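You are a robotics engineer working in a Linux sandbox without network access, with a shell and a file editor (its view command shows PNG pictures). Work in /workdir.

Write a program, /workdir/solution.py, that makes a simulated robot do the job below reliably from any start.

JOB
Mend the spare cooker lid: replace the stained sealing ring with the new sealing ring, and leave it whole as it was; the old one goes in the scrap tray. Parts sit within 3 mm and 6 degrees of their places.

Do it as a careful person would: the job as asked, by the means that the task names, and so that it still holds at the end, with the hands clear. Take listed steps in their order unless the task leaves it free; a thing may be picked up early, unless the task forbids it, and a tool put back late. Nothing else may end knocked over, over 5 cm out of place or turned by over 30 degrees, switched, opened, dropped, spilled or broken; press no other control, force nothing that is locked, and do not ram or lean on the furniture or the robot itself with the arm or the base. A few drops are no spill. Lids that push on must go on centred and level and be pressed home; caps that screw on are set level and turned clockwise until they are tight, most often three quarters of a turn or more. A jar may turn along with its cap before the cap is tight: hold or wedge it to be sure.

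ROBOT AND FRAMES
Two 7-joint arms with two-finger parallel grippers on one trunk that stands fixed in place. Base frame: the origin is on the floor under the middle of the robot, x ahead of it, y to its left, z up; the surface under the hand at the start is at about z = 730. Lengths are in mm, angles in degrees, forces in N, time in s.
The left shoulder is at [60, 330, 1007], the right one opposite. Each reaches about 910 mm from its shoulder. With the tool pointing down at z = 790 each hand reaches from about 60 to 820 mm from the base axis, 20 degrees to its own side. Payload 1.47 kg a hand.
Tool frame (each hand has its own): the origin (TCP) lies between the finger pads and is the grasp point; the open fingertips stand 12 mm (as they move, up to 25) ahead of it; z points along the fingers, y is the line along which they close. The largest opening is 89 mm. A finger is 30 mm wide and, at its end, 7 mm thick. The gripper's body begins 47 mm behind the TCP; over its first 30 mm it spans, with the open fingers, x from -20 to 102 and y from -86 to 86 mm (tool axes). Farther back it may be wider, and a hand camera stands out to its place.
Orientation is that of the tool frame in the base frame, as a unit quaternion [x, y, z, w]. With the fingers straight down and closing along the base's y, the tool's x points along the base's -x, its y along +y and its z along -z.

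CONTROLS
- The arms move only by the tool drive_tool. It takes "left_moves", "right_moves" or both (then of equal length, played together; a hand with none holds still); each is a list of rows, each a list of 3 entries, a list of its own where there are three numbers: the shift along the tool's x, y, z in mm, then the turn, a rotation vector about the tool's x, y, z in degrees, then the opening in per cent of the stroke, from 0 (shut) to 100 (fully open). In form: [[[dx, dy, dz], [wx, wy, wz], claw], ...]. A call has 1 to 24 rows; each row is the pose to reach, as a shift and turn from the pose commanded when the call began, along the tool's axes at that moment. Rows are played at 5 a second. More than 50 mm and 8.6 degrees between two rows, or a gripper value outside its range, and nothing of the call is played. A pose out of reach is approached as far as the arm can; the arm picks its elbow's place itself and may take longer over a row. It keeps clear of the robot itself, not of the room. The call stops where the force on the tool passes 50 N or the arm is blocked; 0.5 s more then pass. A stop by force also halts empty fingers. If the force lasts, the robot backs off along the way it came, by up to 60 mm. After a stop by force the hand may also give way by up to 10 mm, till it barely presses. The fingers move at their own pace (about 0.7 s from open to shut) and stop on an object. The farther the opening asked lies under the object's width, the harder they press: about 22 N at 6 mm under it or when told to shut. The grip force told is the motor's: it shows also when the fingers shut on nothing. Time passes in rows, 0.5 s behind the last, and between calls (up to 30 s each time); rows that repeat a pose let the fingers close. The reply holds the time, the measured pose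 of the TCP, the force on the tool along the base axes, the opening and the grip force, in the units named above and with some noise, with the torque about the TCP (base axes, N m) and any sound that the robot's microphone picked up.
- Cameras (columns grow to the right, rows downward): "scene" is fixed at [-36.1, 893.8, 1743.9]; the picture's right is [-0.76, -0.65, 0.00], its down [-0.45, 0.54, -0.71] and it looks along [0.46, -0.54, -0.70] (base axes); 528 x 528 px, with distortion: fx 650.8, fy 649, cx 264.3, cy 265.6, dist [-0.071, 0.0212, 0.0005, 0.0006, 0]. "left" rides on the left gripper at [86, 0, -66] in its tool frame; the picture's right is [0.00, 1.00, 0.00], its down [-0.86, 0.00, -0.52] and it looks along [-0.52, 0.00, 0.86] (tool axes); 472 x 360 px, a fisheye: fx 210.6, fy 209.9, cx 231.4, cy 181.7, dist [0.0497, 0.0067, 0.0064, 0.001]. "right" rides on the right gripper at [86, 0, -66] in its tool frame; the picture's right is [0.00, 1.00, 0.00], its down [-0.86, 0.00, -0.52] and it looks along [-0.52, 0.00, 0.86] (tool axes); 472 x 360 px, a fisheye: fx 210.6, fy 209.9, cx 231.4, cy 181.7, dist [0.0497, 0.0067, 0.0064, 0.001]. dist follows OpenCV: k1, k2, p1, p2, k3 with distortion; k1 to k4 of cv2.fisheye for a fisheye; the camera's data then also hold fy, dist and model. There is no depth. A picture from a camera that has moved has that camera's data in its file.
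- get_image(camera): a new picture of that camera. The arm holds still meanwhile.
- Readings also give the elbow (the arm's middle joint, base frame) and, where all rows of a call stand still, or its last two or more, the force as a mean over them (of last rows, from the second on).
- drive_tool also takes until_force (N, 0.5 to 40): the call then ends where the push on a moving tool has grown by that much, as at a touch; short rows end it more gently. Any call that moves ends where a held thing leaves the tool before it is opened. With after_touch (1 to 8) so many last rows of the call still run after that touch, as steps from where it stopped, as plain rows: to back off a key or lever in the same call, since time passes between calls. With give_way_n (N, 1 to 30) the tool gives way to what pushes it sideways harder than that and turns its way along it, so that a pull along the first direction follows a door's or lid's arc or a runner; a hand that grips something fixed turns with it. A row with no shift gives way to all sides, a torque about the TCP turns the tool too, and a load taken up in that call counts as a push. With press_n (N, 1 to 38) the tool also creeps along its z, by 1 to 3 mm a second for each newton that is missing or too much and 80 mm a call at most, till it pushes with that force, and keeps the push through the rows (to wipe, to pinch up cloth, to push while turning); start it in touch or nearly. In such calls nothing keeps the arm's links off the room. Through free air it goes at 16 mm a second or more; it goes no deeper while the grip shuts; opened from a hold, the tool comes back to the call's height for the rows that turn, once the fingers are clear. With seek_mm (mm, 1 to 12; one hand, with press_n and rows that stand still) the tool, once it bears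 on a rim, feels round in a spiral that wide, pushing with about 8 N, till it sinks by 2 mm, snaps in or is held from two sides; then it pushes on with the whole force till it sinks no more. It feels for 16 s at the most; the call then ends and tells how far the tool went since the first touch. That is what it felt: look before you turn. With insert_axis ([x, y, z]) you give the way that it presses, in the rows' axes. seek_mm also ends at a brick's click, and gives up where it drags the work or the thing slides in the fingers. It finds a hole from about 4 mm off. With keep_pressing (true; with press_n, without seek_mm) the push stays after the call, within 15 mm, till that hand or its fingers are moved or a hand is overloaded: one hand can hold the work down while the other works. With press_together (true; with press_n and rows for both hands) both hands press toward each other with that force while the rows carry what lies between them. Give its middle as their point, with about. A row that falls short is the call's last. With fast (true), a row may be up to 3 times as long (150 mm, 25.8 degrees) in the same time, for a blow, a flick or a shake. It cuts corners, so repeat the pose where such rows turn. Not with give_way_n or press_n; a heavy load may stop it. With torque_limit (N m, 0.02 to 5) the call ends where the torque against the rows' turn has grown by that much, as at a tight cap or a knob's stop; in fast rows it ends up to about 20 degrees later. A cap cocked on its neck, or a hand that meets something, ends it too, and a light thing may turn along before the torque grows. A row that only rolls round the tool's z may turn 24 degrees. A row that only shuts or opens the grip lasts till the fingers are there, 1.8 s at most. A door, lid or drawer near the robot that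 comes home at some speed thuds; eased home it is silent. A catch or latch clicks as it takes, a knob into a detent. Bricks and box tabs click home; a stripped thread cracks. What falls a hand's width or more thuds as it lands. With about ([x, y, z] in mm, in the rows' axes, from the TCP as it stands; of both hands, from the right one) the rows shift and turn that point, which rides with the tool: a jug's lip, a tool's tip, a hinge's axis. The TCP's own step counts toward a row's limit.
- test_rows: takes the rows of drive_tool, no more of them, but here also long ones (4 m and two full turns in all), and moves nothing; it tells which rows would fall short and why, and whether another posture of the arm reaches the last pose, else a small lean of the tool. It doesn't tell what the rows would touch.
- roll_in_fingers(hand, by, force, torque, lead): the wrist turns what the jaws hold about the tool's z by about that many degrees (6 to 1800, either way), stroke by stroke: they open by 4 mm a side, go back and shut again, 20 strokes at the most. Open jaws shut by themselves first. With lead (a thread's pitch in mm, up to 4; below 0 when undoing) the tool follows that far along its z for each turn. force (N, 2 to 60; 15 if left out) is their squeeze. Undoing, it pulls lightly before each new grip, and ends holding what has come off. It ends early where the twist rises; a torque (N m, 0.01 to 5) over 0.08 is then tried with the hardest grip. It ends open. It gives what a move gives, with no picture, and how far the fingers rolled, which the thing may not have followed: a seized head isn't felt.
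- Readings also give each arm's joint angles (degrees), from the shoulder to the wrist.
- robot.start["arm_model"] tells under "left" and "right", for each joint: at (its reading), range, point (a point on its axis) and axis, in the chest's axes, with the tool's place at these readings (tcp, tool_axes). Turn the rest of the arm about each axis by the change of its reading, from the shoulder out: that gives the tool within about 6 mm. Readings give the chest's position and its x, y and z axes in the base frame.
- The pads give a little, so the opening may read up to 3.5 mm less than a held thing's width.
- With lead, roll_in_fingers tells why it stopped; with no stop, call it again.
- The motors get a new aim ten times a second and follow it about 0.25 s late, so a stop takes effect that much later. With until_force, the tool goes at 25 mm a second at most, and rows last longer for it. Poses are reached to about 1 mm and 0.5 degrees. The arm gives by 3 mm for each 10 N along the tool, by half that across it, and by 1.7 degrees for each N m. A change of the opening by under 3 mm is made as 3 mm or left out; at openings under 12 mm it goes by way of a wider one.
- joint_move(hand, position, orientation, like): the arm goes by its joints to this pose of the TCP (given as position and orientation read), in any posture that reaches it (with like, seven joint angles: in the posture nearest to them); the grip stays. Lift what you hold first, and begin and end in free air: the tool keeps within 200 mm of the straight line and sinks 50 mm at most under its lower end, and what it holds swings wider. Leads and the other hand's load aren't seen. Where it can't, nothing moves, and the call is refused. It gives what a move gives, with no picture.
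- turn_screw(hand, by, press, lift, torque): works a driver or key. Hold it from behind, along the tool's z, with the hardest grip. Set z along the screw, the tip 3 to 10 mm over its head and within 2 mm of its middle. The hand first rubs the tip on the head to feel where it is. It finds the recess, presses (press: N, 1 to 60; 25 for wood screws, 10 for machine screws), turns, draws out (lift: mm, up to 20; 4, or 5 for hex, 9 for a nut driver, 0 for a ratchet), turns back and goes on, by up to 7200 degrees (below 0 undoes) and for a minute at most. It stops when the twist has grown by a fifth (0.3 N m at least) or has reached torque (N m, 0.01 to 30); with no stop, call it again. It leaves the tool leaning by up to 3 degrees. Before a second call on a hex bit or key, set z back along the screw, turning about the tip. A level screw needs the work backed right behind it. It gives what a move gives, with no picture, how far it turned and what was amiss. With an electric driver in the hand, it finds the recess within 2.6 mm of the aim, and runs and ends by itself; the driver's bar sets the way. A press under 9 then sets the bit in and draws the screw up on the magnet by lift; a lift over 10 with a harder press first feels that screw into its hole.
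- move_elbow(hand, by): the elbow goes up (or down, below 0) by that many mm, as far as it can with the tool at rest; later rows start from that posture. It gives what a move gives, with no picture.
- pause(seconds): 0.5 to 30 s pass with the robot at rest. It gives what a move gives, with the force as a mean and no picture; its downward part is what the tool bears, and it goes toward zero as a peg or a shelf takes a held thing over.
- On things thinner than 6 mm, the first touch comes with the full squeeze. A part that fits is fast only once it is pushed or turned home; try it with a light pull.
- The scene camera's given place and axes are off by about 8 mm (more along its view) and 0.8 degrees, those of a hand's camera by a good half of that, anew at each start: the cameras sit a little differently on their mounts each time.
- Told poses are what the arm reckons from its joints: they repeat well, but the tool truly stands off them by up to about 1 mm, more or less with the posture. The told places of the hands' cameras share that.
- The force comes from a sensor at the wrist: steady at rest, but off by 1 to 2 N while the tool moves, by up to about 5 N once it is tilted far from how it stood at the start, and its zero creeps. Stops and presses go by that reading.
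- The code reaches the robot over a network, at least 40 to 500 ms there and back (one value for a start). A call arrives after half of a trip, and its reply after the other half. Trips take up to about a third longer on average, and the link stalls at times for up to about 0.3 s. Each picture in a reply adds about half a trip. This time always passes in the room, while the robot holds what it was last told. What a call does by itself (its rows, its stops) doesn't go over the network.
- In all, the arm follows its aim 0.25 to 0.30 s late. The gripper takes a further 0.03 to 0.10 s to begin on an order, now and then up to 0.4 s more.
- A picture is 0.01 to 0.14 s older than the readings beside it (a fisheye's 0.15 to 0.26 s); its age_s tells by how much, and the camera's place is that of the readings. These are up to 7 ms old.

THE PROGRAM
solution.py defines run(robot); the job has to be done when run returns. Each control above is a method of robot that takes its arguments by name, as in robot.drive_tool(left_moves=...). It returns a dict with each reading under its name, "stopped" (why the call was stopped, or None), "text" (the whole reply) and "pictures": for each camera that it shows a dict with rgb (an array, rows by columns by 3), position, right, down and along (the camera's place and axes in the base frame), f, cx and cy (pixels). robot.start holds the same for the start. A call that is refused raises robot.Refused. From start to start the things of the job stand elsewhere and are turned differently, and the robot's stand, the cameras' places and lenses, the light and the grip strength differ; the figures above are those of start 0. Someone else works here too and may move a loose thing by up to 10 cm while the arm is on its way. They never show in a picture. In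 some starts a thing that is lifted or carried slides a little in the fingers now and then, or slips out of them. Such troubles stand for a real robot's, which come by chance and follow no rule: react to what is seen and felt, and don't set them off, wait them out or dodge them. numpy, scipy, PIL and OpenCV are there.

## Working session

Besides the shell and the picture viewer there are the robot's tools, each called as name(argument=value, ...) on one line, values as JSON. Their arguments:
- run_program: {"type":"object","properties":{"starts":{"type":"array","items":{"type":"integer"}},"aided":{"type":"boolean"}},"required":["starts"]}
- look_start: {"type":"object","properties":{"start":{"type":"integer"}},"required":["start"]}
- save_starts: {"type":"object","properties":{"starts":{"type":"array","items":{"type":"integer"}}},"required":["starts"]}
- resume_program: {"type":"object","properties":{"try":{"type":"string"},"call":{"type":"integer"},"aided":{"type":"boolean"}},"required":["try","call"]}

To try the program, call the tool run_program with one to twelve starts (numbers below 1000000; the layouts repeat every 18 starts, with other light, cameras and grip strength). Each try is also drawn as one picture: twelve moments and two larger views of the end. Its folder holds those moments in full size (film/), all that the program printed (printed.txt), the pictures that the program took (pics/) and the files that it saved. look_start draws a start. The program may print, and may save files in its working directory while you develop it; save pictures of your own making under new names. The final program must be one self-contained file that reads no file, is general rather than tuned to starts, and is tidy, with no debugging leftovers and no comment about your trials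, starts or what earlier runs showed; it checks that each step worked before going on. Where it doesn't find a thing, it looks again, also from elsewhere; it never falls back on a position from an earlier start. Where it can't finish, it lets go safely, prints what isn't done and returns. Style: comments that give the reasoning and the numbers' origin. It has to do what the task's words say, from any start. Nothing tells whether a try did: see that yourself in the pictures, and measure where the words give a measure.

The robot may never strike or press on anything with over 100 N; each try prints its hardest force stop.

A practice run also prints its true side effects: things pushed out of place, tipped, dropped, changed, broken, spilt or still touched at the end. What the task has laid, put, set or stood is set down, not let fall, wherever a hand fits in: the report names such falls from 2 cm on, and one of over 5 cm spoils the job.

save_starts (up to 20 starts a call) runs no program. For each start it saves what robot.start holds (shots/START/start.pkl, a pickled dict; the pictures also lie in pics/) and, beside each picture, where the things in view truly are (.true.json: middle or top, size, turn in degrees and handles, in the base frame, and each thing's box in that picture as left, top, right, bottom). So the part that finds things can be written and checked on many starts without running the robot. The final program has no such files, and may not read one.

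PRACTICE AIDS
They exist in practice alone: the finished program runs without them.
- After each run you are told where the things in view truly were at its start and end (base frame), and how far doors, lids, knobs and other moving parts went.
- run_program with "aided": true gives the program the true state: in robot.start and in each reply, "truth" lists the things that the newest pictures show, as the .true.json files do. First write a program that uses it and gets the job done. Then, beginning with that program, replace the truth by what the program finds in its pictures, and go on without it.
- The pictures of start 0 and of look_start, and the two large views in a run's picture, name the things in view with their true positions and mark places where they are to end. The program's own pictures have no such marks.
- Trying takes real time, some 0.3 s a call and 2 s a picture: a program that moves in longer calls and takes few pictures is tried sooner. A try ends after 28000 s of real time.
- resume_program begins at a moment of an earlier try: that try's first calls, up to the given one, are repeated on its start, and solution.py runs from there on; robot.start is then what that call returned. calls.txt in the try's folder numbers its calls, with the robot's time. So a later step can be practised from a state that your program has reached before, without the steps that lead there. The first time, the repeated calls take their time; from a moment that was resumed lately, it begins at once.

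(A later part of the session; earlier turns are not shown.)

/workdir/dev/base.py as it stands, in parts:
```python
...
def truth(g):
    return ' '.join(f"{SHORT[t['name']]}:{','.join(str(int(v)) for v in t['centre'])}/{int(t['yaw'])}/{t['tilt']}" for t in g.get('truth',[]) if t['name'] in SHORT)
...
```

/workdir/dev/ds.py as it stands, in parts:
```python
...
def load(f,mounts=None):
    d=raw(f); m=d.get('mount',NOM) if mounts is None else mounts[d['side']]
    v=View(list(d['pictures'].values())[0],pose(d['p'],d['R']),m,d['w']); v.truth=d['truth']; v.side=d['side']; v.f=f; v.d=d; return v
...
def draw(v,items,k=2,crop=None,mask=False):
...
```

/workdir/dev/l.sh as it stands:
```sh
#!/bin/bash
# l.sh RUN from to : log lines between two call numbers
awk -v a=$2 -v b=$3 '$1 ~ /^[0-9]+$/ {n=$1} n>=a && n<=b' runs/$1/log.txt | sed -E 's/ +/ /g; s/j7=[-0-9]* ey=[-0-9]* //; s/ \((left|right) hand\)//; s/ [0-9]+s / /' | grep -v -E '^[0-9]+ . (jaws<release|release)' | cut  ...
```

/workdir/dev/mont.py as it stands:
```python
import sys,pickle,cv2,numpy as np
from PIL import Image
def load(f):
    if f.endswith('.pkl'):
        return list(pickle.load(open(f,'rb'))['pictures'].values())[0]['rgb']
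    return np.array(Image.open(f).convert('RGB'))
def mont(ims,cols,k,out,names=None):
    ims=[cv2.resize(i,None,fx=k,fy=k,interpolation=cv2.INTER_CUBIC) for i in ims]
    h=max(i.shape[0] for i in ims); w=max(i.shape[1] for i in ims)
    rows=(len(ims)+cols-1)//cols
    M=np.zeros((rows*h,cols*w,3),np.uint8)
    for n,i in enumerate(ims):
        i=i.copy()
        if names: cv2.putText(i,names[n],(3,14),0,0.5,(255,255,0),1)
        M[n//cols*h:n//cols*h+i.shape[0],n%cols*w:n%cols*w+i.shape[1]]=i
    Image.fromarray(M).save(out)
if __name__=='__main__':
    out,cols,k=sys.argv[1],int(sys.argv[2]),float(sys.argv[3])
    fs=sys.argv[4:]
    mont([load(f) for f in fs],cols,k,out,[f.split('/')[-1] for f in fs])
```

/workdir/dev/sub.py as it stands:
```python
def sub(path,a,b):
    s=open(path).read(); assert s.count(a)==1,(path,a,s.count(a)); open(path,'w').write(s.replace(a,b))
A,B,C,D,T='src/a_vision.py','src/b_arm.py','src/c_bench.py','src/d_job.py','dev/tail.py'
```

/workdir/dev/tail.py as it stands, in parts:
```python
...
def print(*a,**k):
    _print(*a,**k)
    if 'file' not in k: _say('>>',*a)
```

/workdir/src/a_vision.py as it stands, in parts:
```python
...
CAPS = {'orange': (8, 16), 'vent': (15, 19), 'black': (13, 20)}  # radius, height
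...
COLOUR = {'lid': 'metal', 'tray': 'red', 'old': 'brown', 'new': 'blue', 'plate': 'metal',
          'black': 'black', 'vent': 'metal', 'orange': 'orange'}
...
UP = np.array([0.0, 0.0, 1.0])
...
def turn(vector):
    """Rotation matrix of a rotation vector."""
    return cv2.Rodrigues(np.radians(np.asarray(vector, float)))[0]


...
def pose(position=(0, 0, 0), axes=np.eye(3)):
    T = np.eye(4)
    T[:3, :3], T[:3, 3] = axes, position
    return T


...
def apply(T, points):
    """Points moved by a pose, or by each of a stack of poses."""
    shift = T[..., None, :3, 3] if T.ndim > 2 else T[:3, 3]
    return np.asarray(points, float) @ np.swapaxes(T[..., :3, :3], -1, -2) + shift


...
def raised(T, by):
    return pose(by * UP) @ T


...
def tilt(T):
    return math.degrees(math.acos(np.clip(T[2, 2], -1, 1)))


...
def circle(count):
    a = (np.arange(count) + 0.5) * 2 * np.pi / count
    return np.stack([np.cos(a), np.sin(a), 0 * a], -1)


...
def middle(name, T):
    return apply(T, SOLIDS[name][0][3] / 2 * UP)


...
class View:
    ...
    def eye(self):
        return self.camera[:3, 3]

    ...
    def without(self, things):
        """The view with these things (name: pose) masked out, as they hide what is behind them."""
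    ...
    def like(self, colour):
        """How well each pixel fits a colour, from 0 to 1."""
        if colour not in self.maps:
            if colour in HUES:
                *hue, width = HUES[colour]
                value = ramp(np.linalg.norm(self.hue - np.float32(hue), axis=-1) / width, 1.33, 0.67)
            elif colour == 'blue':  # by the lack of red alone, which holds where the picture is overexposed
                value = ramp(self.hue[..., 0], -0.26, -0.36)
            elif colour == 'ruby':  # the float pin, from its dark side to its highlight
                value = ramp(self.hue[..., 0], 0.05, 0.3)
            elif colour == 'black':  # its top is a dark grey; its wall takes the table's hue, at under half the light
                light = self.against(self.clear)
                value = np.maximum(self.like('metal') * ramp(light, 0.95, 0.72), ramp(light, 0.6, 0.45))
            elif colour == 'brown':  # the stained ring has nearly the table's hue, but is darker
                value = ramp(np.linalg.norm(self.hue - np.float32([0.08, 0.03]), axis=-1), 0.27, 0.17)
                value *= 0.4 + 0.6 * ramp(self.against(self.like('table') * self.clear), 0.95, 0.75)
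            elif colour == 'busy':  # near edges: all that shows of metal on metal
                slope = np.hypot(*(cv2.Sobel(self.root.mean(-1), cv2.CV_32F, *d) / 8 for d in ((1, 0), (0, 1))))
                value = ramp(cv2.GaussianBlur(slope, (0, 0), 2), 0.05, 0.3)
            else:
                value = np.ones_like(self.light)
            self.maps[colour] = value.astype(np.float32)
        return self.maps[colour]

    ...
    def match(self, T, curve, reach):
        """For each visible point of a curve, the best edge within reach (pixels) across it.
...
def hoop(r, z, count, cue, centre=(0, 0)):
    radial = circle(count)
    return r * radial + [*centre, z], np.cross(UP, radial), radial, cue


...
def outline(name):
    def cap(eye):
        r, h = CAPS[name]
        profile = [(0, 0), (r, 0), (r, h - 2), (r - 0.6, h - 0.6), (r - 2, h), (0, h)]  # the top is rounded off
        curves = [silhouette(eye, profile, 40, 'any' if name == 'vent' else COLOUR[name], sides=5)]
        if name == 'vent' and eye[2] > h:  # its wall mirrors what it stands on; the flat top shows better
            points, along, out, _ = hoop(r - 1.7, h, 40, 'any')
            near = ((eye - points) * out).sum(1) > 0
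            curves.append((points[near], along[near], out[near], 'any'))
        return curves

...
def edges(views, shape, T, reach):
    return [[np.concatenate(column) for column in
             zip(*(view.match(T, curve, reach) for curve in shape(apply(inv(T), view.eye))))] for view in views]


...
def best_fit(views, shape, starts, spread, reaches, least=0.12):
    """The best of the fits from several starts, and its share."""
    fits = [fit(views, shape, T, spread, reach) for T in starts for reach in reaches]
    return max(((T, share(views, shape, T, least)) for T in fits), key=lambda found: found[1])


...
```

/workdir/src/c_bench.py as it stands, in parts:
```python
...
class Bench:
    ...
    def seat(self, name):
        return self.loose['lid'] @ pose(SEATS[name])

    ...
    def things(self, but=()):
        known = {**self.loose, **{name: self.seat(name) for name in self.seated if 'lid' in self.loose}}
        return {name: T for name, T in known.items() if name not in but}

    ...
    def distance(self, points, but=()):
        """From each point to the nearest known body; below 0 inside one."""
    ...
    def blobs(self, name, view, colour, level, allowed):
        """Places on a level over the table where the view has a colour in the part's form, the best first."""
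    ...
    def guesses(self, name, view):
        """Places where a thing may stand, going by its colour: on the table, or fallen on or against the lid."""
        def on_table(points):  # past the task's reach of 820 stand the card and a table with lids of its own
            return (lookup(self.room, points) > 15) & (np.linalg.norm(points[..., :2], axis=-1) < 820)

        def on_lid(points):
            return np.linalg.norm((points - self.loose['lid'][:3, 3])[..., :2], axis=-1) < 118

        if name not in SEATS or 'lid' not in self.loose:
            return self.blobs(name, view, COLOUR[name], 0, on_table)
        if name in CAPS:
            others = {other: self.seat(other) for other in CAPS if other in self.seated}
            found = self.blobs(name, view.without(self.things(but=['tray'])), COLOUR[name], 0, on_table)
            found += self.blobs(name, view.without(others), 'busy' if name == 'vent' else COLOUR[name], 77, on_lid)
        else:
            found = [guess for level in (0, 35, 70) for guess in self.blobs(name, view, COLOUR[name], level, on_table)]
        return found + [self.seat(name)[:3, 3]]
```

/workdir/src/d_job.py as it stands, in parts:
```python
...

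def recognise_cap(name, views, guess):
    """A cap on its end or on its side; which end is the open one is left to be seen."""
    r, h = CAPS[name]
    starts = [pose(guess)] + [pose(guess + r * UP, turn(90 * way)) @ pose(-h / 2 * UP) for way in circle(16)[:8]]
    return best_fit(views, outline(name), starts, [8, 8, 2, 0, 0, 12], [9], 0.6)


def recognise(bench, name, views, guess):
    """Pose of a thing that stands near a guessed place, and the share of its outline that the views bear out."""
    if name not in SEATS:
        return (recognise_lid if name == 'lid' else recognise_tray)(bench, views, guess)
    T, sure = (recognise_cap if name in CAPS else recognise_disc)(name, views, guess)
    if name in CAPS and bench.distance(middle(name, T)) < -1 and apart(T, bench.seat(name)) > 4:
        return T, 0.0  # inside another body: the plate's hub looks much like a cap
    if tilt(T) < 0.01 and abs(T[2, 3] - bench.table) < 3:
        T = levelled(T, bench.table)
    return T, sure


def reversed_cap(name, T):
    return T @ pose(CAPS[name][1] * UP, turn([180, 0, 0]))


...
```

run_program(starts=[0,2,4,7,12,13], aided=true)

```text
start 0: the program ran to its end; ended at 212 s after 106 calls; force stops 0; side effects: pressed on wall window with the arm or base; picture: runs/022_start0/film.png
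truly, at the start (base frame, mm): new sealing ring middle [512.0, 322.0, 738.0], turned 60.0 degrees; liner plate middle [600.0, 40.0, 814.0], turned -90.0 degrees; liner retaining cap middle [600.0, 40.0, 833.0], turned -90.0 degrees; vent shield middle [600.0, 96.0, 817.0], turned -90.0 degrees; float valve cap middle [640.0, 0.0, 815.0], turned -90.0 degrees; stained sealing ring middle [600.0, 40.0, 796.0], turned -90.0 degrees; scrap top [625.0, -281.0, 734.0], turned -83.0 degrees; spare cooker lid middle [600.0, 40.0, 787.0], turned -90.0 degrees
truly, at the end (base frame, mm): 
float valve cap: stopped in row 9 (right hand): the arm was blocked (forearm on something outside); the commanded pose is now the measured one; trying again
float valve cap: stopped in row 3 (right hand): the arm was blocked (forearm on something outside); the commanded pose is now the measured one; trying again
float valve cap: stopped in row 3 (right hand): the arm was blocked (forearm on something outside); the commanded pose is now the measured one; trying again
float valve cap: stopped in row 3 (right hand): the arm was blocked (forearm on something outside); the commanded pose is now the measured one; trying again
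float valve cap: stopped in row 4 (right hand): the arm was blocked (forearm on something outside); the commanded pose is now the measured one; trying again
float valve cap: stopped in row 4 (right hand): the arm was blocked (forearm on something outside); the commanded pose is now the measured one; trying again
float valve cap: stopped in row 4 (right hand): the arm was blocked (forearm on something outside); the commanded pose is now the measured one; trying again
float valve cap: stopped in row 4 (right hand): the arm was blocked (forearm on something outside); the commanded pose is now the measured one; trying again
gave up orange the float valve cap kept going wrong

start 2: the program ran to its end; ended at 126 s after 64 calls; force stops 0; side effects: none; picture: runs/022_start2/film.png
truly, at the start (base frame, mm): new sealing ring middle [631.0, 294.0, 738.0], turned 117.0 degrees; liner plate middle [650.0, -60.0, 814.0], turned -90.0 degrees; liner retaining cap middle [650.0, -60.0, 833.0], turned -90.0 degrees; vent shield middle [650.0, -4.0, 817.0], turned -90.0 degrees; float valve cap middle [690.0, -100.0, 815.0], turned -90.0 degrees; stained sealing ring middle [650.0, -60.0, 796.0], turned -90.0 degrees; scrap top [587.0, -329.0, 734.0], turned -89.0 degrees; scrap tray middle [587.0, -329.0, 740.0], turned -89.0 degrees; spare cooker lid middle [650.0, -60.0, 787.0], turned -90.0 degrees
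truly, at the end (base frame, mm): new sealing ring middle [631.0, 294.0, 738.0], turned 117.0 degrees; liner plate middle [650.0, -60.0, 814.0], turned -90.0 degrees; liner retaining cap middle [650.0, -60.0, 833.0], turned -90.0 degrees; vent shield middle [650.0, -4.0, 817.0], turned -90.0 degrees; float valve cap middle [739.0, 1.0, 802.0], turned -75.0 degrees; stained sealing ring middle [650.0, -60.0, 796.0], turned -90.0 degrees; scrap top [587.0, -329.0, 734.0], turned -89.0 degrees; spare cooker lid middle [650.0, -60.0, 787.0], turned -90.0 degrees; leaflet middle [915.0, 29.0, 863.0], turned -91.0 degrees; scrap tray middle [587.0, -329.0, 740.0], turned -89.0 degrees
gave up orange no hand fits around the float valve cap

start 4: the program ran to its end; ended at 706 s after 372 calls; force stops 0; side effects: none; picture: runs/022_start4/film.png
truly, at the start (base frame, mm): new sealing ring middle [483.0, 330.0, 738.0], turned -121.0 degrees; liner plate middle [550.0, -10.0, 814.0], turned -90.0 degrees; liner retaining cap middle [550.0, -10.0, 833.0], turned -90.0 degrees; vent shield middle [550.0, 46.0, 817.0], turned -90.0 degrees; float valve cap middle [590.0, -50.0, 815.0], turned -90.0 degrees; stained sealing ring middle [550.0, -10.0, 796.0], turned -90.0 degrees; scrap top [524.0, -322.0, 734.0], turned -111.0 degrees; scrap tray middle [524.0, -322.0, 740.0], turned -111.0 degrees; spare cooker lid middle [550.0, -10.0, 787.0], turned -90.0 degrees
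truly, at the end (base frame, mm): new sealing ring middle [483.0, 330.0, 738.0], turned -121.0 degrees; liner plate middle [550.0, -9.0, 814.0], turned -90.0 degrees; liner retaining cap middle [655.0, -184.0, 740.0], turned 40.0 degrees; vent shield middle [597.0, 190.0, 739.0], turned -48.0 degrees; float valve cap middle [406.0, 135.0, 738.0], turned -104.0 degrees; stained sealing ring middle [550.0, -10.0, 796.0], turned -90.0 degrees; scrap top [524.0, -322.0, 734.0], turned -111.0 degrees; scrap tray middle [524.0, -322.0, 740.0], turned -111.0 degrees; spare cooker lid middle [550.0, -10.0, 787.0], turned -90.0 degrees; leaflet middle [831.0, 102.0, 863.0], turned -81.0 degrees

start 7: the program ran to its end; ended at 552 s after 259 calls; force stops 0; side effects: none; picture: runs/022_start7/film.png
truly, at the start (base frame, mm): new sealing ring middle [655.0, 289.0, 738.0], turned -82.0 degrees; liner plate middle [650.0, -10.0, 814.0], turned -90.0 degrees; liner retaining cap middle [650.0, -10.0, 833.0], turned -90.0 degrees; vent shield middle [650.0, 46.0, 817.0], turned -90.0 degrees; float valve cap middle [690.0, -50.0, 815.0], turned -90.0 degrees; stained sealing ring middle [650.0, -10.0, 796.0], turned -90.0 degrees; scrap top [610.0, -276.0, 734.0], turned -86.0 degrees; spare cooker lid middle [650.0, -10.0, 787.0], turned -90.0 degrees
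truly, at the end (base frame, mm): new sealing ring middle [655.0, 289.0, 738.0], turned -82.0 degrees; liner plate middle [650.0, -10.0, 814.0], turned -90.0 degrees; liner retaining cap middle [650.0, -10.0, 833.0], turned -90.0 degrees; vent shield middle [778.0, -157.0, 745.0], turned 82.0 degrees; float valve cap middle [440.0, 118.0, 738.0], turned 172.0 degrees; stained sealing ring middle [650.0, -10.0, 796.0], turned -90.0 degrees; scrap top [610.0, -276.0, 734.0], turned -86.0 degrees; spare cooker lid middle [650.0, -10.0, 787.0], turned -90.0 degrees; scrap tray middle [610.0, -276.0, 740.0], turned -86.0 degrees; leaflet middle [912.0, 1.0, 863.0], turned -98.0 degrees
gave up vent no

start 12: the program ran to its end; ended at 622 s after 346 calls; force stops 0; side effects: none; picture: runs/022_start12/film.png
truly, at the start (base frame, mm): new sealing ring middle [586.0, 318.0, 738.0], turned 67.0 degrees; liner plate middle [600.0, 40.0, 814.0], turned -90.0 degrees; liner retaining cap middle [600.0, 40.0, 833.0], turned -90.0 degrees; vent shield middle [600.0, 96.0, 817.0], turned -90.0 degrees; float valve cap middle [640.0, 0.0, 815.0], turned -90.0 degrees; stained sealing ring middle [600.0, 40.0, 796.0], turned -90.0 degrees; scrap top [515.0, -245.0, 734.0], turned -91.0 degrees; scrap tray middle [515.0, -245.0, 740.0], turned -91.0 degrees; spare cooker lid middle [600.0, 40.0, 787.0], turned -90.0 degrees
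truly, at the end (base frame, mm): new sealing ring middle [586.0, 318.0, 738.0], turned 67.0 degrees; liner plate middle [599.0, 41.0, 814.0], turned -90.0 degrees; liner retaining cap middle [401.0, 159.0, 740.0], turned 144.0 degrees; vent shield middle [715.0, 210.0, 739.0], turned -81.0 degrees; float valve cap middle [461.0, 189.0, 738.0], turned -36.0 degrees; stained sealing ring middle [599.0, 41.0, 796.0], turned -90.0 degrees; scrap top [515.0, -245.0, 734.0], turned -91.0 degrees; spare cooker lid middle [599.0, 41.0, 787.0], turned -90.0 degrees; scrap tray middle [515.0, -245.0, 740.0], turned -91.0 degrees

start 13: the program ran to its end; ended at 143 s after 66 calls; force stops 0; side effects: none; picture: runs/022_start13/film.png
truly, at the start (base frame, mm): new sealing ring middle [524.0, 314.0, 738.0], turned -59.0 degrees; liner plate middle [600.0, -10.0, 814.0], turned -90.0 degrees; liner retaining cap middle [600.0, -10.0, 833.0], turned -90.0 degrees; vent shield middle [600.0, 46.0, 817.0], turned -90.0 degrees; float valve cap middle [640.0, -50.0, 815.0], turned -90.0 degrees; stained sealing ring middle [600.0, -10.0, 796.0], turned -90.0 degrees; scrap top [587.0, -283.0, 734.0], turned -82.0 degrees; scrap tray middle [587.0, -283.0, 740.0], turned -82.0 degrees; spare cooker lid middle [600.0, -10.0, 787.0], turned -90.0 degrees
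truly, at the end (base frame, mm): new sealing ring middle [524.0, 314.0, 738.0], turned -59.0 degrees; liner plate middle [600.0, -10.0, 814.0], turned -90.0 degrees; liner retaining cap middle [600.0, -10.0, 833.0], turned -90.0 degrees; vent shield middle [600.0, 46.0, 817.0], turned -90.0 degrees; float valve cap middle [506.0, 48.0, 802.0], turned -101.0 degrees; stained sealing ring middle [600.0, -10.0, 796.0], turned -90.0 degrees; scrap top [587.0, -283.0, 734.0], turned -82.0 degrees; spare cooker lid middle [600.0, -10.0, 787.0], turned -90.0 degrees; scrap tray middle [587.0, -283.0, 740.0], turned -82.0 degrees; leaflet middle [904.0, -3.0, 863.0], turned -91.0 degrees
gave up orange no
```

```bash
cd /workdir; for r in runs/022_*; do echo == $r; grep -E '^>>|recognise (orange|vent|black) 3|hollow|plan|   !' $r/log.txt | awk '/SEED/{printf "\n"} {printf "%s | ", $0}' | sed -E 's/ +/ /g; s/recognise [a-z]+ 3 //g; s/>> DROPPED [a-z]+ it is not in the hand \|//g; s/plan [a-z]+ (.)[a-z]+ twist=[-0-9>]+ lean=([0-9]+) open=[0-9]+ to=[-0-9,]+/\1\2/g; s/dyaw=[-0-9.]+ //g; s/>> SEED//' | cut -c1-330; echo; done; dev/l.sh 022_start0 60 92 170 | tail -28
```

```text
== runs/022_start0
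 l0 | l0 |  
 orange ([687.0, 46.0, 815.0], -143.0, 90) | q=0.73 err=0.7,0.2,-0.9 tilt=90.0/90 | l78 | q=0.91 err=-0.1,0.1,-1.0 tilt=90.0/90 | r80 | >> float valve cap: stopped in row 9 (right hand): the arm was blocked (forearm on something outside); the commanded pose is now the measured one; trying again | >> float valve cap: stopped in r

== runs/022_start12
 l0 | l0 |  
 orange ([625.0, -8.0, 815.0], -83.0, 0) | q=0.81 err=0.6,0.3,-0.6 tilt=0.0/0 | hollow 0.01 | l0 | l0 |  
 orange ([568.0, -7.0, 815.0], -36.0, 0) | q=0.83 err=-0.0,-0.1,-0.8 tilt=0.0/0 | hollow 0.01 | l0 | l0 | l0 |  
 vent ([607.0, 116.0, 817.0], -99.0, 0) | q=0.69 err=-0.2,0.5,-2.0 tilt=0.0/0 | hollow 0.03 | l16 | l16 |  
 vent ([544.0, 24.0, 817.0], -77.0, 0) | q=0.65 err=0.9,-0.2,-2.4 tilt=0.0/0 | hollow 0.02 | l16 | l16 |  
 vent ([574.0, 63.0, 817.0], -87.0, 0) | q=0.64 err=0.7,-0.1,-0.2 tilt=0.0/0 | hollow 0.03 | l16 | l16 |  
 vent ([515.0, 17.0, 817.0], -81.0, 0) | q=0.74 err=0.2,-0.2,-0.5 tilt=0.0/0 | hollow 0.03 | l16 | l0 | l0 |  
 black ([527.0, 9.0, 817.0], -87.0, 0) | q=0.82 err=0.3,0.4,-1.0 tilt=0.0/0 | hollow 0.01 | l0 | l0 |  
 black ([592.0, 0.0, 820.0], 174.0, 86) | q=0.75 err=0.4,0.4,-1.6 tilt=90.0/86 | r80 | q=0.83 err=-0.4,-0.0,-0.2 tilt=0.0/0 | hollow 0.00 | 

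== runs/022_start13
 r0 | r0 |  
 orange ([506.0, 48.0, 802.0], -101.0, 117) | q=0.42 err=2.0,-0.7,5.1 tilt=90.0/117 | >> NOT RECOGNISED | >> gave up orange no | 

== runs/022_start2
 r0 | r0 |  
 orange ([739.0, 1.0, 802.0], -75.0, 79) | q=0.58 err=-0.9,-0.3,1.8 tilt=90.0/79 | >> gave up orange no hand fits around the float valve cap | 

== runs/022_start4
 r0 | r0 |  
 orange ([483.0, 5.0, 815.0], -72.0, 0) | q=0.91 err=-0.1,-0.5,-0.3 tilt=0.0/0 | hollow 0.01 | r0 | r0 |  
 orange ([607.0, -3.0, 815.0], -105.0, 0) | q=0.91 err=0.1,-0.1,-0.5 tilt=0.0/0 | hollow 0.01 | r0 | r4 | r4 |  
 vent ([599.0, 21.0, 817.0], -109.0, 0) | q=0.66 err=-0.7,0.1,-3.7 tilt=0.0/0 | hollow 0.02 | r0 | r0 |  
 vent ([610.0, 17.0, 817.0], -135.0, 0) | q=0.62 err=-0.1,-1.0,-4.3 tilt=0.0/0 | hollow 0.00 | r0 | r0 |  
 vent ([514.0, 14.0, 817.0], -106.0, 0) | q=0.61 err=0.1,-0.4,-3.6 tilt=0.0/0 | hollow 0.02 | r0 | r0 |  
 vent ([504.0, 38.0, 817.0], -48.0, 0) | q=0.78 err=-0.9,1.1,-0.9 tilt=0.0/0 | hollow 0.03 | l0 | l0 | l0 |  
 black ([397.0, 69.0, 740.0], -49.0, 180) | q=0.76 err=-0.5,0.4,-0.1 tilt=0.0/180 | hollow 0.86 | l170 | q=0.67 err=-0.2,0.4,-1.0 tilt=90.0/86 | l80 | q=0.82 err=-0.4,-0.1,-0.1 tilt=0.0/0 | hollow -0.01 | r0 |  
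 black ([479.0, 22.0, 817.0], 40.0, 0) | q=0.86 err=0.4,-0.6,-0.9 tilt=0.0/0 | hollow -0.00 | r0 | 

== runs/022_start7
 r4 | r4 |  
 orange ([703.0, 61.0, 815.0], -43.0, 90) | q=0.92 err=-0.6,0.1,-1.3 tilt=90.0/90 | l80 | q=0.92 err=0.6,0.1,0.1 tilt=0.0/180 | hollow 0.74 | r170 | q=0.87 err=0.0,0.0,-0.9 tilt=90.0/87 | r80 | q=0.87 err=-0.5,0.4,0.1 tilt=0.0/0 | hollow -0.00 | l16 |  
 orange ([698.0, -80.0, 815.0], -92.0, 87) | q=0.68 err=0.1,-0.0,0.4 tilt=90.0/87 | r110 | q=0.00 err=-44.5,34.6,0.1 tilt=0.0/90 | q=0.86 err=0.0,0.3,-0.3 tilt=90.0/90 | r80 | q=0.93 err=-0.9,0.1,0.1 tilt=0.0/0 | hollow 0.00 | l0 | l0 |  
 vent ([778.0, -157.0, 745.0], 82.0, 90) | q=0.52 err=0.6,-1.9,-1.8 tilt=90.0/90 | >> NOT RECOGNISED | >> gave up vent no | 

69 l jaws<take p=684.6,51.4,836.1 f=0.0,-0.5,0.4 w=13.9 t=12 orange:688,47,815/-143/90
70 l take p=684.4,51.3,848.5 f=-0.3,-0.4,0.2 w=13.9 t=12 orange:687,47,827/-143/90
71 l travel<set_down p=399.9,163.9,796.1 f=-0.3,-0.4,0.1 w=13.9 t=12 orange:399,158,775/170/90
72 l travel<set_down p=400.8,164.7,776.8 f=-0.4,-0.4,0.3 w=13.9 t=12 orange:399,159,756/170/90
73 l feel<set_down p=400.8,164.3,758.9 f=-0.1,-0.4,0.4 w=13.9 t=12 row 14: TOUCH orange:400,159,738/170/90
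74 l jaws<withdraw p=400.8,164.3,758.9 f=-0.2,-0.4,0.2 w=24.4 t=12 
75 l withdraw<release p=402.1,167.3,772.4 f=-0.5,-0.4,0.1 w=24.4 t=12 
76 l withdraw<release p=402.0,171.8,791.9 f=-0.3,-0.4,0.1 w=24.4 t=12 
77 l travel<peek p=401.9,150.2,964.5 f=-0.1,-0.3,0.2 w=88.3 t=0 
78 pic peek<search 
 recognise orange 1 q=0.88 err=0.7,0.8,0.0 dyaw=85.6 tilt=90.0/90
79 l travel<peek p=409.7,205.8,802.0 f=-0.1,-0.3,0.1 w=88.3 t=0 
80 pic peek<examine<search 
81 l travel<peek p=359.0,180.6,801.6 f=-0.2,0.0,0.1 w=88.3 t=0 
82 pic peek<examine<search 
83 l travel<peek p=369.5,124.9,802.1 f=-0.2,-0.2,0.1 w=88.3 t=0 
84 pic peek<examine<search 
 recognise orange 3 q=0.91 err=-0.1,0.1,-1.0 dyaw=90.5 tilt=90.0/90
 plan orange right twist=25>26 lean=80 open=30 to=399,157,739
85 l travel<retire p=350.6,330.3,1217.4 f=-0.2,-0.2,-0.1 w=88.3 t=0 
86 l unwind<retire p=350.0,329.8,1217.3 f=-0.1,-0.2,-0.1 w=88.3 t=0 J=[-0.9, -27.9, 0.5, 101.0, 0.4, 107.1, -15.1]
87 r travel<take p=399.2,171.2,793.8 f=-0.1,0.5,0.3 w=30.4 t=10 
88 pic take 
 confirm orange q=1.00 err=0.6,0.2,-1.0 dyaw=90.3 tilt=90.0/90
89 r take p=401.6,166.9,780.5 f=-0.1,0.3,0.4 w=30.4 t=10 
90 r feel<take p=401.6,162.4,758.4 f=0.0,0.2,0.4 w=30.4 t=10 
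91 r jaws<take p=401.6,162.4,758.5 f=-0.2,0.3,0.4 w=13.9 t=10 
92 r take p=401.2,162.8,771.1 f=-0.3,0.3,0.1 w=13.9 t=10 orange:400,159,751/170/90
```

```bash
cd /workdir; grep -E '^(87|92|93|94|95|96) ' runs/022_start0/log.txt | cut -c1-220; cat runs/022_start0/printed.txt | tail -3 | cut -c1-300; python3 - <<'E'
exec(open('dev/ds.py').read())
ims=[]
for r,k in (('022_start13','orange'),('022_start2','orange'),('022_start7','vent')):
    fs=sorted(glob.glob(f'runs/{r}/*examine*.pkl'))[-3:]
    ims.append(np.hstack([draw(load(f),[],5,(load(f).truth[k][0],45)) for f in fs]))
cv2.imwrite('v/a.png',np.vstack(ims)[...,::-1])
E
```

```text
87 175s r travel<take p=399.2,171.2,793.8 f=-0.1,0.5,0.3 w=30.4 t=10 j7=-10 ey=-156   
92 181s r take p=401.2,162.8,771.1 f=-0.3,0.3,0.1 w=13.9 t=10 j7=-10 ey=-155   orange:400,159,751/170/90
93 185s r travel<set_down p=396.8,142.4,774.5 f=0.7,-1.8,0.7 w=13.9 t=55 j7=-24 ey=-270   orange:399,158,762/139/155
94 188s r feel<set_down p=397.0,142.4,757.3 f=0.9,-1.8,1.6 w=13.9 t=55 j7=-25 ey=-265 row 14 (right hand): TOUCH  orange:400,158,745/139/155
95 190s r jaws<withdraw p=396.9,142.4,757.3 f=1.1,-1.9,0.9 w=25.6 t=55 j7=-25 ey=-265   orange:399,153,738/136/180
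96 191s r withdraw<release p=394.8,131.1,764.9 f=0.4,-2.0,0.8 w=25.6 t=55 j7=-24 ey=-274   
float valve cap: stopped in row 4 (right hand): the arm was blocked (forearm on something outside); the commanded pose is now the measured one; trying again
float valve cap: stopped in row 4 (right hand): the arm was blocked (forearm on something outside); the commanded pose is now the measured one; trying again
gave up orange the float valve cap kept going wrong
```

View /workdir/v/a.png

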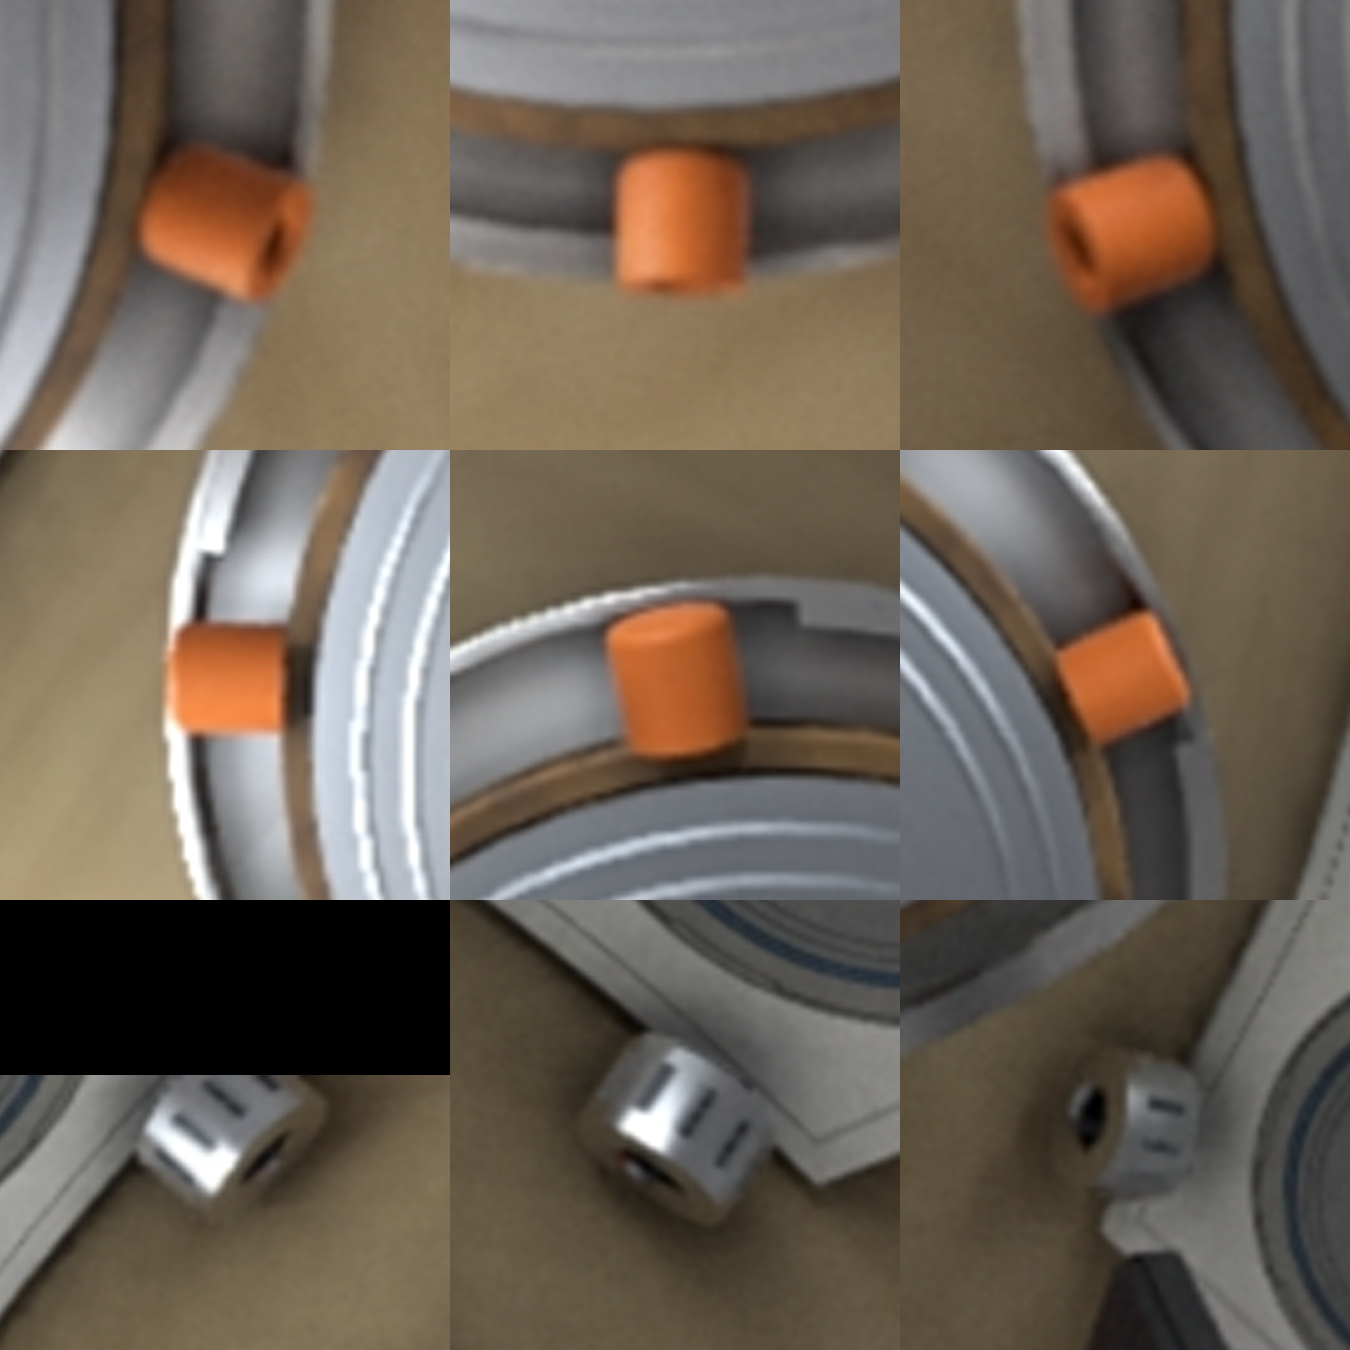

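View /workdir/runs/022_start0/film.png

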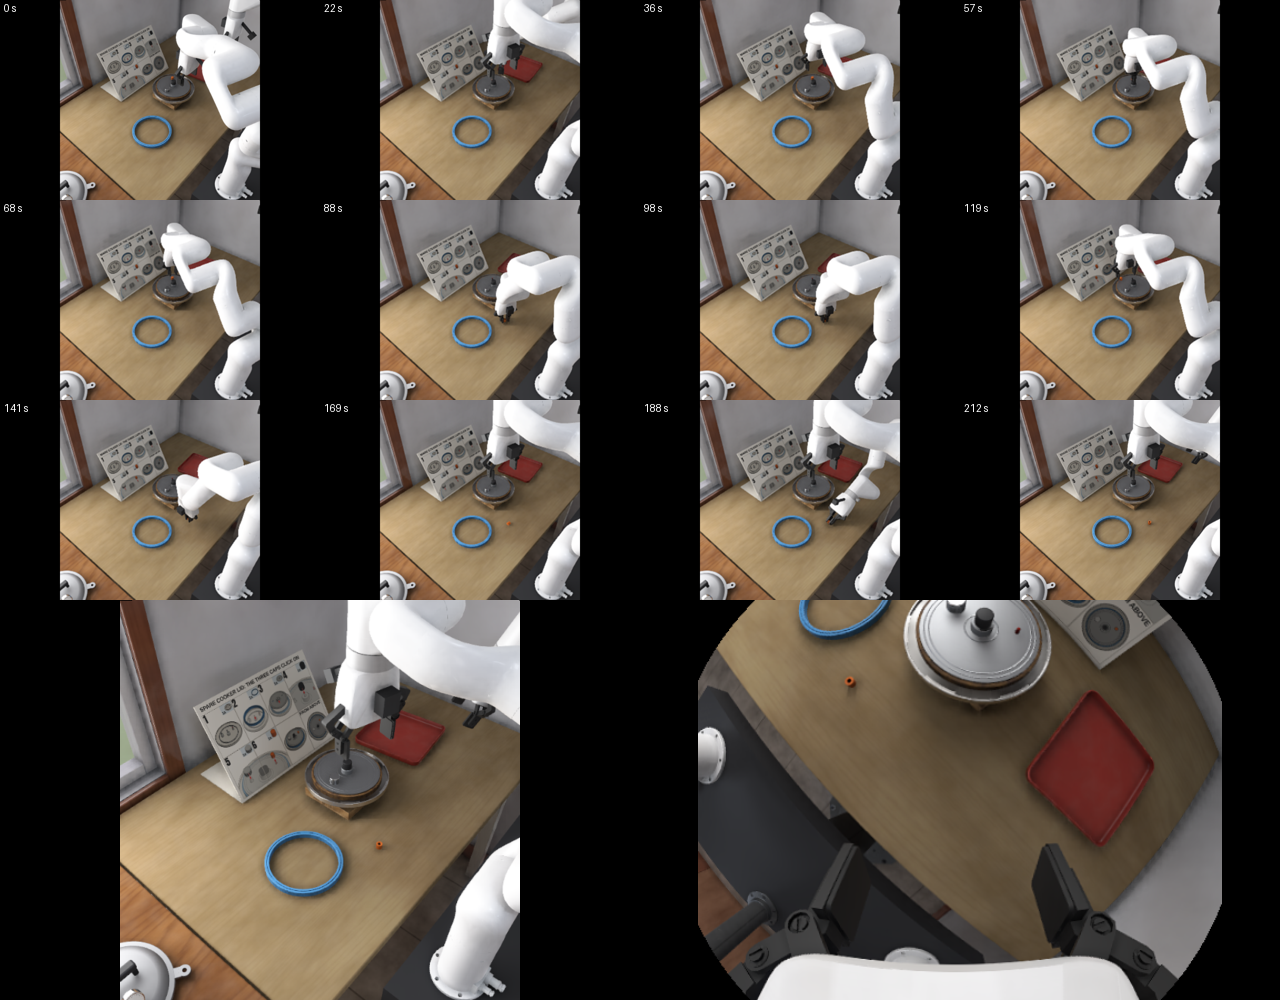

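```bash
cd /workdir; grep -E '^(97|98|99|100|106) ' runs/022_start0/log.txt | cut -c1-260; python3 - <<'E'
import re,glob
# elbow y extremes by caller
import collections
for r in sorted(glob.glob('/workdir/runs/02[012]_*')):
    L=open(r+'/log.txt').read().split('\n'); out=[]
    for l in L:
        m=re.match(r'(\d+) \d+s (.) (\S+) p=(\S+).* t=(\d+) j7=(\S+) ey=(\S+)',l)
        if m: out.append((abs(int(m[7])),m[1],m[2],m[3],m[4],m[5],m[6]))
    out.sort(reverse=True); print(r[-11:],out[0])
E
python3 - <<'E'
import pickle,numpy as np
s=pickle.load(open('/workdir/shots/0/start.pkl','rb')); np.set_printoptions(precision=2,suppress=True); 
for k,v in s['arm_model']['right'].items(): print(k,v)
E
```

```text
97 192s r withdraw<release p=391.9,114.6,776.6 f=0.5,-2.0,0.5 w=25.6 t=55 j7=-23 ey=-288   
98 193s r travel<retire p=392.1,114.5,807.0 f=0.4,-2.5,0.5 w=25.6 t=55 j7=-20 ey=-299   
99 197s r travel<retire p=377.7,-38.9,947.2 f=0.0,-1.1,0.6 w=88.3 t=36 j7=21 ey=-490 row 9 (right hand): the arm was blocked (forearm on something outside) the right forearm leant on something, up to 47 N hardest press of base, trunk or arm so far: 45 N stops 
100 199s r travel<retire p=375.3,-47.1,957.4 f=0.0,-1.2,0.8 w=88.3 t=35 j7=17 ey=-492 row 3 (right hand): the arm was blocked (forearm on something outside) the right forearm leant on something, up to 53 N hardest press of base, trunk or arm so far: 53 N stops
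106 212s r travel<retire p=367.6,-123.6,1033.4 f=-0.3,-0.9,0.6 w=88.3 t=24 j7=6 ey=-498 row 4 (right hand): the arm was blocked (forearm on something outside) the right forearm leant on something, up to 16 N hardest press of base, trunk or arm so far: 149 N st
020_start15 (394, '129', 'l', 'jaws<take', '614.0,505.5,765.5', '0', '-18')
/020_start3 (376, '13', 'r', 'travel<retire', '349.9,-329.8,1217.9', '0', '-6')
/020_start5 (374, '102', 'r', 'travel<set_down', '705.0,-391.5,803.5', '0', '-49')
/020_start6 (362, '134', 'l', 'jaws<take', '586.4,357.6,764.8', '0', '-7')
/020_start8 (368, '104', 'r', 'feel<set_down', '556.9,-461.3,769.3', '0', '0')
/020_start9 (366, '150', 'r', 'take<fit_on', '649.6,-257.0,783.9', '22', '-61')
/021_start0 (389, '116', 'r', 'travel<set_down', '705.4,-337.9,802.9', '0', '-46')
/021_start1 (387, '175', 'l', 'travel<retire', '348.9,329.6,1216.5', '0', '-5')
021_start10 (452, '191', 'r', 'travel<retire', '348.5,-330.5,1215.4', '0', '8')
021_start11 (486, '194', 'l', 'withdraw<release', '597.9,215.1,778.0', '55', '-62')
/021_start2 (456, '382', 'l', 'travel<retire', '348.8,327.9,1218.8', '0', '9')
/021_start4 (355, '109', 'l', 'travel<retire', '350.7,331.9,1215.5', '0', '-11')
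/022_start0 (498, '106', 'r', 'travel<retire', '367.6,-123.6,1033.4', '24', '6')
022_start12 (425, '337', 'r', 'travel<retire', '352.0,-328.7,1217.8', '0', '3')
022_start13 (378, '53', 'r', 'travel', '529.0,50.5,895.8', '45', '-42')
/022_start2 (332, '1', 'l', 'unwind<survey', '349.9,329.8,1217.0', '0', '-15')
/022_start4 (397, '307', 'l', 'travel<retire', '346.1,328.6,1218.5', '0', '-2')
/022_start7 (516, '111', 'r', 'travel<retire', '350.8,-328.5,1218.7', '0', '24')
at [46.67, -15.47, -8.65, 110.06, -2.38, 85.21, -141.43]
range [[-175.0, 175.0], [-116.0, 118.0], [-175.0, 175.0], [-3.0, 181.0], [-175.0, 175.0], [-95.0, 178.0], [-175.0, 175.0]]
point [[60.0, -330.0, 0.0], [60.0, -330.0, 0.0], [6.4, -386.9, 282.4], [46.4, -355.9, 296.2], [320.4, -141.8, 345.0], [320.4, -141.8, 345.0], [380.0, -94.5, 248.1]]
axis [[0.0, 0.0, 1.0], [-0.7275, 0.6862, 0.0], [-0.183, -0.1941, 0.9638], [-0.6197, 0.7838, 0.0401], [0.7797, 0.6207, -0.0829], [-0.6229, 0.7823, -0.0012], [0.0013, -0.0005, -1.0]]
slides [False, False, False, False, False, False, False]
tcp [380.2, -94.6, 98.3]
tool_axes [[-1.0, 0.0007, -0.0013], [0.0007, 1.0, -0.0005], [0.0013, -0.0005, -1.0]]
```

```bash
cd /workdir; python3 - <<'E'
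exec(open('dev/sub.py').read())
# --- vision: both rims of the shield
sub(A,'''        if name == 'vent' and eye[2] > h:  # its wall mirrors what it stands on; the flat top shows better
            points, along, out, _ = hoop(r - 1.7, h, 40, 'any')
''','''        if name == 'vent' and not 0 < eye[2] < h:  # it mirrors what is around it; the rim of an end shows better
            points, along, out, _ = hoop(r - 1.7, h, 40, 'any') if eye[2] > 0 else hoop(r - 0.3, 0, 40, 'any')
''')
s=open(A).read()
a=s.index("            elif colour == 'busy'"); b=s.index("            else:\n                value = np.ones_like")
open(A,'w').write(s[:a]+s[b:])
s=open(D).read()
a=s.index('def recognise_cap'); b=s.index('def recognise(')
s=s[:a]+'''def restings(name, place):
    """Poses of a cap at a place: on an end, and on its side in eight directions."""
    r, h = CAPS[name]
    return [pose(place)] + [pose(place + r * UP, turn(90 * way)) @ pose(-h / 2 * UP) for way in circle(16)[:8]]


def recognise_cap(name, views, guess):
    """A cap on a level, or else lodged askew on something; which end is the open one is left to be seen."""
    T, sure = best_fit(views, outline(name), restings(name, guess), [8, 8, 0, 0, 0, 12], [9], 0.6)
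    if len(views) > 1 and sure < 0.8:
        starts = [raised(S, by) for S in restings(name, guess) for by in (0, -12)]
        askew = best_fit(views, outline(name), starts, [8, 8, 6, 15, 15, 15], [12], 0.6)
        if askew[1] > sure + 0.12:
            T, sure = askew
    return reversed_cap(name, T) if tilt(T) > 135 else T, sure


'''+s[b:]
open(D,'w').write(s)
sub(C,'''            others = {other: self.seat(other) for other in CAPS if other in self.seated}
            found = self.blobs(name, view.without(self.things(but=['tray'])), COLOUR[name], 0, on_table)
            found += self.blobs(name, view.without(others), 'busy' if name == 'vent' else COLOUR[name], 77, on_lid)
''','''            found = self.blobs(name, view.without(self.things(but=['tray'])), COLOUR[name], 0, on_table)
''')
E
ls runs/022_start4/*.pkl | sed 's/.*\///' | sed -n 10,24p | tr '\n' ' '
cat > dev/t20.py <<'E'
exec(open('dev/ds.py').read())
for run in sorted(glob.glob(sys.argv[1])):
    L=open(run+'/log.txt').read().split('\n')
    for i,l in enumerate(L):
        if 'SEED' not in l: continue
        k=l.split()[2]; n=int(L[i-1].split()[0]); fs=[f for f in sorted(glob.glob(run+'/*.pkl')) if int(f.split('/')[-1][:3])>=n][:4]
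        vs=[load(f) for f in fs]; v=vs[0]; c=np.array(v.truth[k][0],float)
        b=Bench(); b.table=v.d['table']; b.seated=v.d['seated']; b.loose={a:T for a,T in v.d['things'].items() if a not in b.seated}
        lvl=b.table+77*(c[2]>780); t=time.process_time()
        T,q=recognise(b,k,vs[1:],np.array([*c[:2]+2,lvl])); e=middle(k,T)-c
        out=f'{run[9:]} {k} tilt{v.truth[k][2]} 3v q={q:.2f} e={e.round(1)} t={tilt(T):.0f}'
        if c[2]>780:
            t=time.process_time(); lid=b.loose['lid']
            grid=[apply(lid,[x,y,77]) for x in range(-108,109,9) for y in range(-108,109,9) if math.hypot(x,y)<112]
            sh=outline(k); sc=[]
            for g in grid:
                for S in restings(k,g):
                    if b.distance(middle(k,S))<0: sc.append(0); continue
                    f=edges([v],sh,S,float(sys.argv[2]))[0]; sc.append(f[3].sum()/max(len(f[3]),30))
            sc=np.array(sc).reshape(len(grid),9); order=np.argsort(-sc.max(1)); t1=time.process_time()-t
            d=np.linalg.norm(np.array(grid)[order,:2]-c[:2],axis=1); rank=int(np.argmax(d<8))
            res=sorted([(*recognise(b,k,[v],grid[j])[::-1],) for j in order[:30]],key=lambda r:-r[0])
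            good=[r[0] for r in res if np.linalg.norm(middle(k,r[1])[:2]-c[:2])<7]; bad=[r[0] for r in res if np.linalg.norm(middle(k,r[1])[:2]-c[:2])>=7]
            out+=f' | rank {rank} good {max(good,default=0):.2f} bad {max(bad,default=0):.2f} {t1:.0f}+{time.process_time()-t-t1:.0f}s'
        print(out,flush=True)
E
python3 dev/t20.py 'runs/022_*' 4
```

```text
024_peek_calibrate.pkl 033_take_take_off.pkl 045_set_down_take_off.pkl 047_take.pkl 052_take.pkl 058_peek.pkl 060_peek_examine.pkl 062_peek_examine.pkl 064_peek_examine.pkl 066_take.pkl 071_take.pkl 077_set_down.pkl 079_take.pkl 084_take.pkl 090_peek.pkl start0 orange tilt90 3v q=0.65 e=[0.8 0.3 0.5] t=90 | rank 0 good 0.91 bad 0.33 4+2s
start12 orange tilt0 3v q=0.81 e=[ 0.7  0.4 -0.2] t=0 | rank 0 good 1.00 bad 0.34 4+3s
start12 orange tilt0 3v q=0.85 e=[ 0.1 -0.1 -0.2] t=0 | rank 0 good 1.00 bad 0.34 5+3s
start12 vent tilt0 3v q=0.72 e=[-0.2  0.1 -0.7] t=0 | rank 0 good 0.64 bad 0.62 5+2s
start12 vent tilt0 3v q=0.71 e=[ 0.9 -0.  -0.7] t=0 | rank 3 good 0.53 bad 0.58 5+3s
start12 vent tilt0 3v q=0.64 e=[ 0.6 -0.1 -0.7] t=0 | rank 104 good 0.00 bad 0.60 5+3s
start12 vent tilt0 3v q=0.74 e=[ 0.2 -0.2 -0.7] t=0 | rank 2 good 0.83 bad 0.69 7+3s
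start12 black tilt0 3v q=0.84 e=[ 0.3  0.3 -0.2] t=0 | rank 0 good 0.92 bad 0.40 4+3s
start12 black tilt86 3v q=0.86 e=[ 0.4  0.3 -1.1] t=86 | rank 0 good 0.83 bad 0.40 4+2s
start13 orange tilt117 3v q=0.60 e=[ 0.5 -1.5  0.1] t=78 | rank 2 good 0.00 bad 0.64 4+2s
start2 orange tilt79 3v q=0.94 e=[-0.   0.1 -1.7] t=75 | rank 423 good 0.00 bad 0.35 4+2s
start4 orange tilt0 3v q=0.93 e=[-0.1 -0.5 -0.1] t=0 | rank 0 good 1.00 bad 0.46 4+2s
start4 orange tilt0 3v q=0.93 e=[ 0.2 -0.1 -0.1] t=0 | rank 0 good 1.00 bad 0.37 4+2s
start4 vent tilt0 3v q=0.70 e=[-0.5  0.3 -0.6] t=0 | rank 67 good 0.00 bad 0.65 5+3s
start4 vent tilt0 3v q=0.63 e=[ 0.2 -0.7 -0.6] t=0 | rank 7 good 0.57 bad 0.76 6+3s
start4 vent tilt0 3v q=0.68 e=[ 0.3 -0.5 -0.6] t=0 | rank 10 good 0.66 bad 0.65 8+4s
start4 vent tilt0 3v q=0.77 e=[-0.8  1.  -0.6] t=0 | rank 4 good 0.52 bad 0.66 7+4s
start4 black tilt180 3v q=0.62 e=[-0.7  0.5 -0.1] t=0
start4 black tilt0 3v q=0.85 e=[ 0.5 -0.5 -0.1] t=0 | rank 0 good 0.82 bad 0.36 6+3s
start7 orange tilt90 3v q=0.84 e=[-0.3  0.1  0.1] t=90 | rank 0 good 0.75 bad 0.44 6+3s
start7 orange tilt87 3v q=0.68 e=[ 0.1 -0.   0.1] t=90 | rank 0 good 0.94 bad 0.43 6+3s
start7 vent tilt90 3v q=0.71 e=[-0.4  0.3  0.1] t=90
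```

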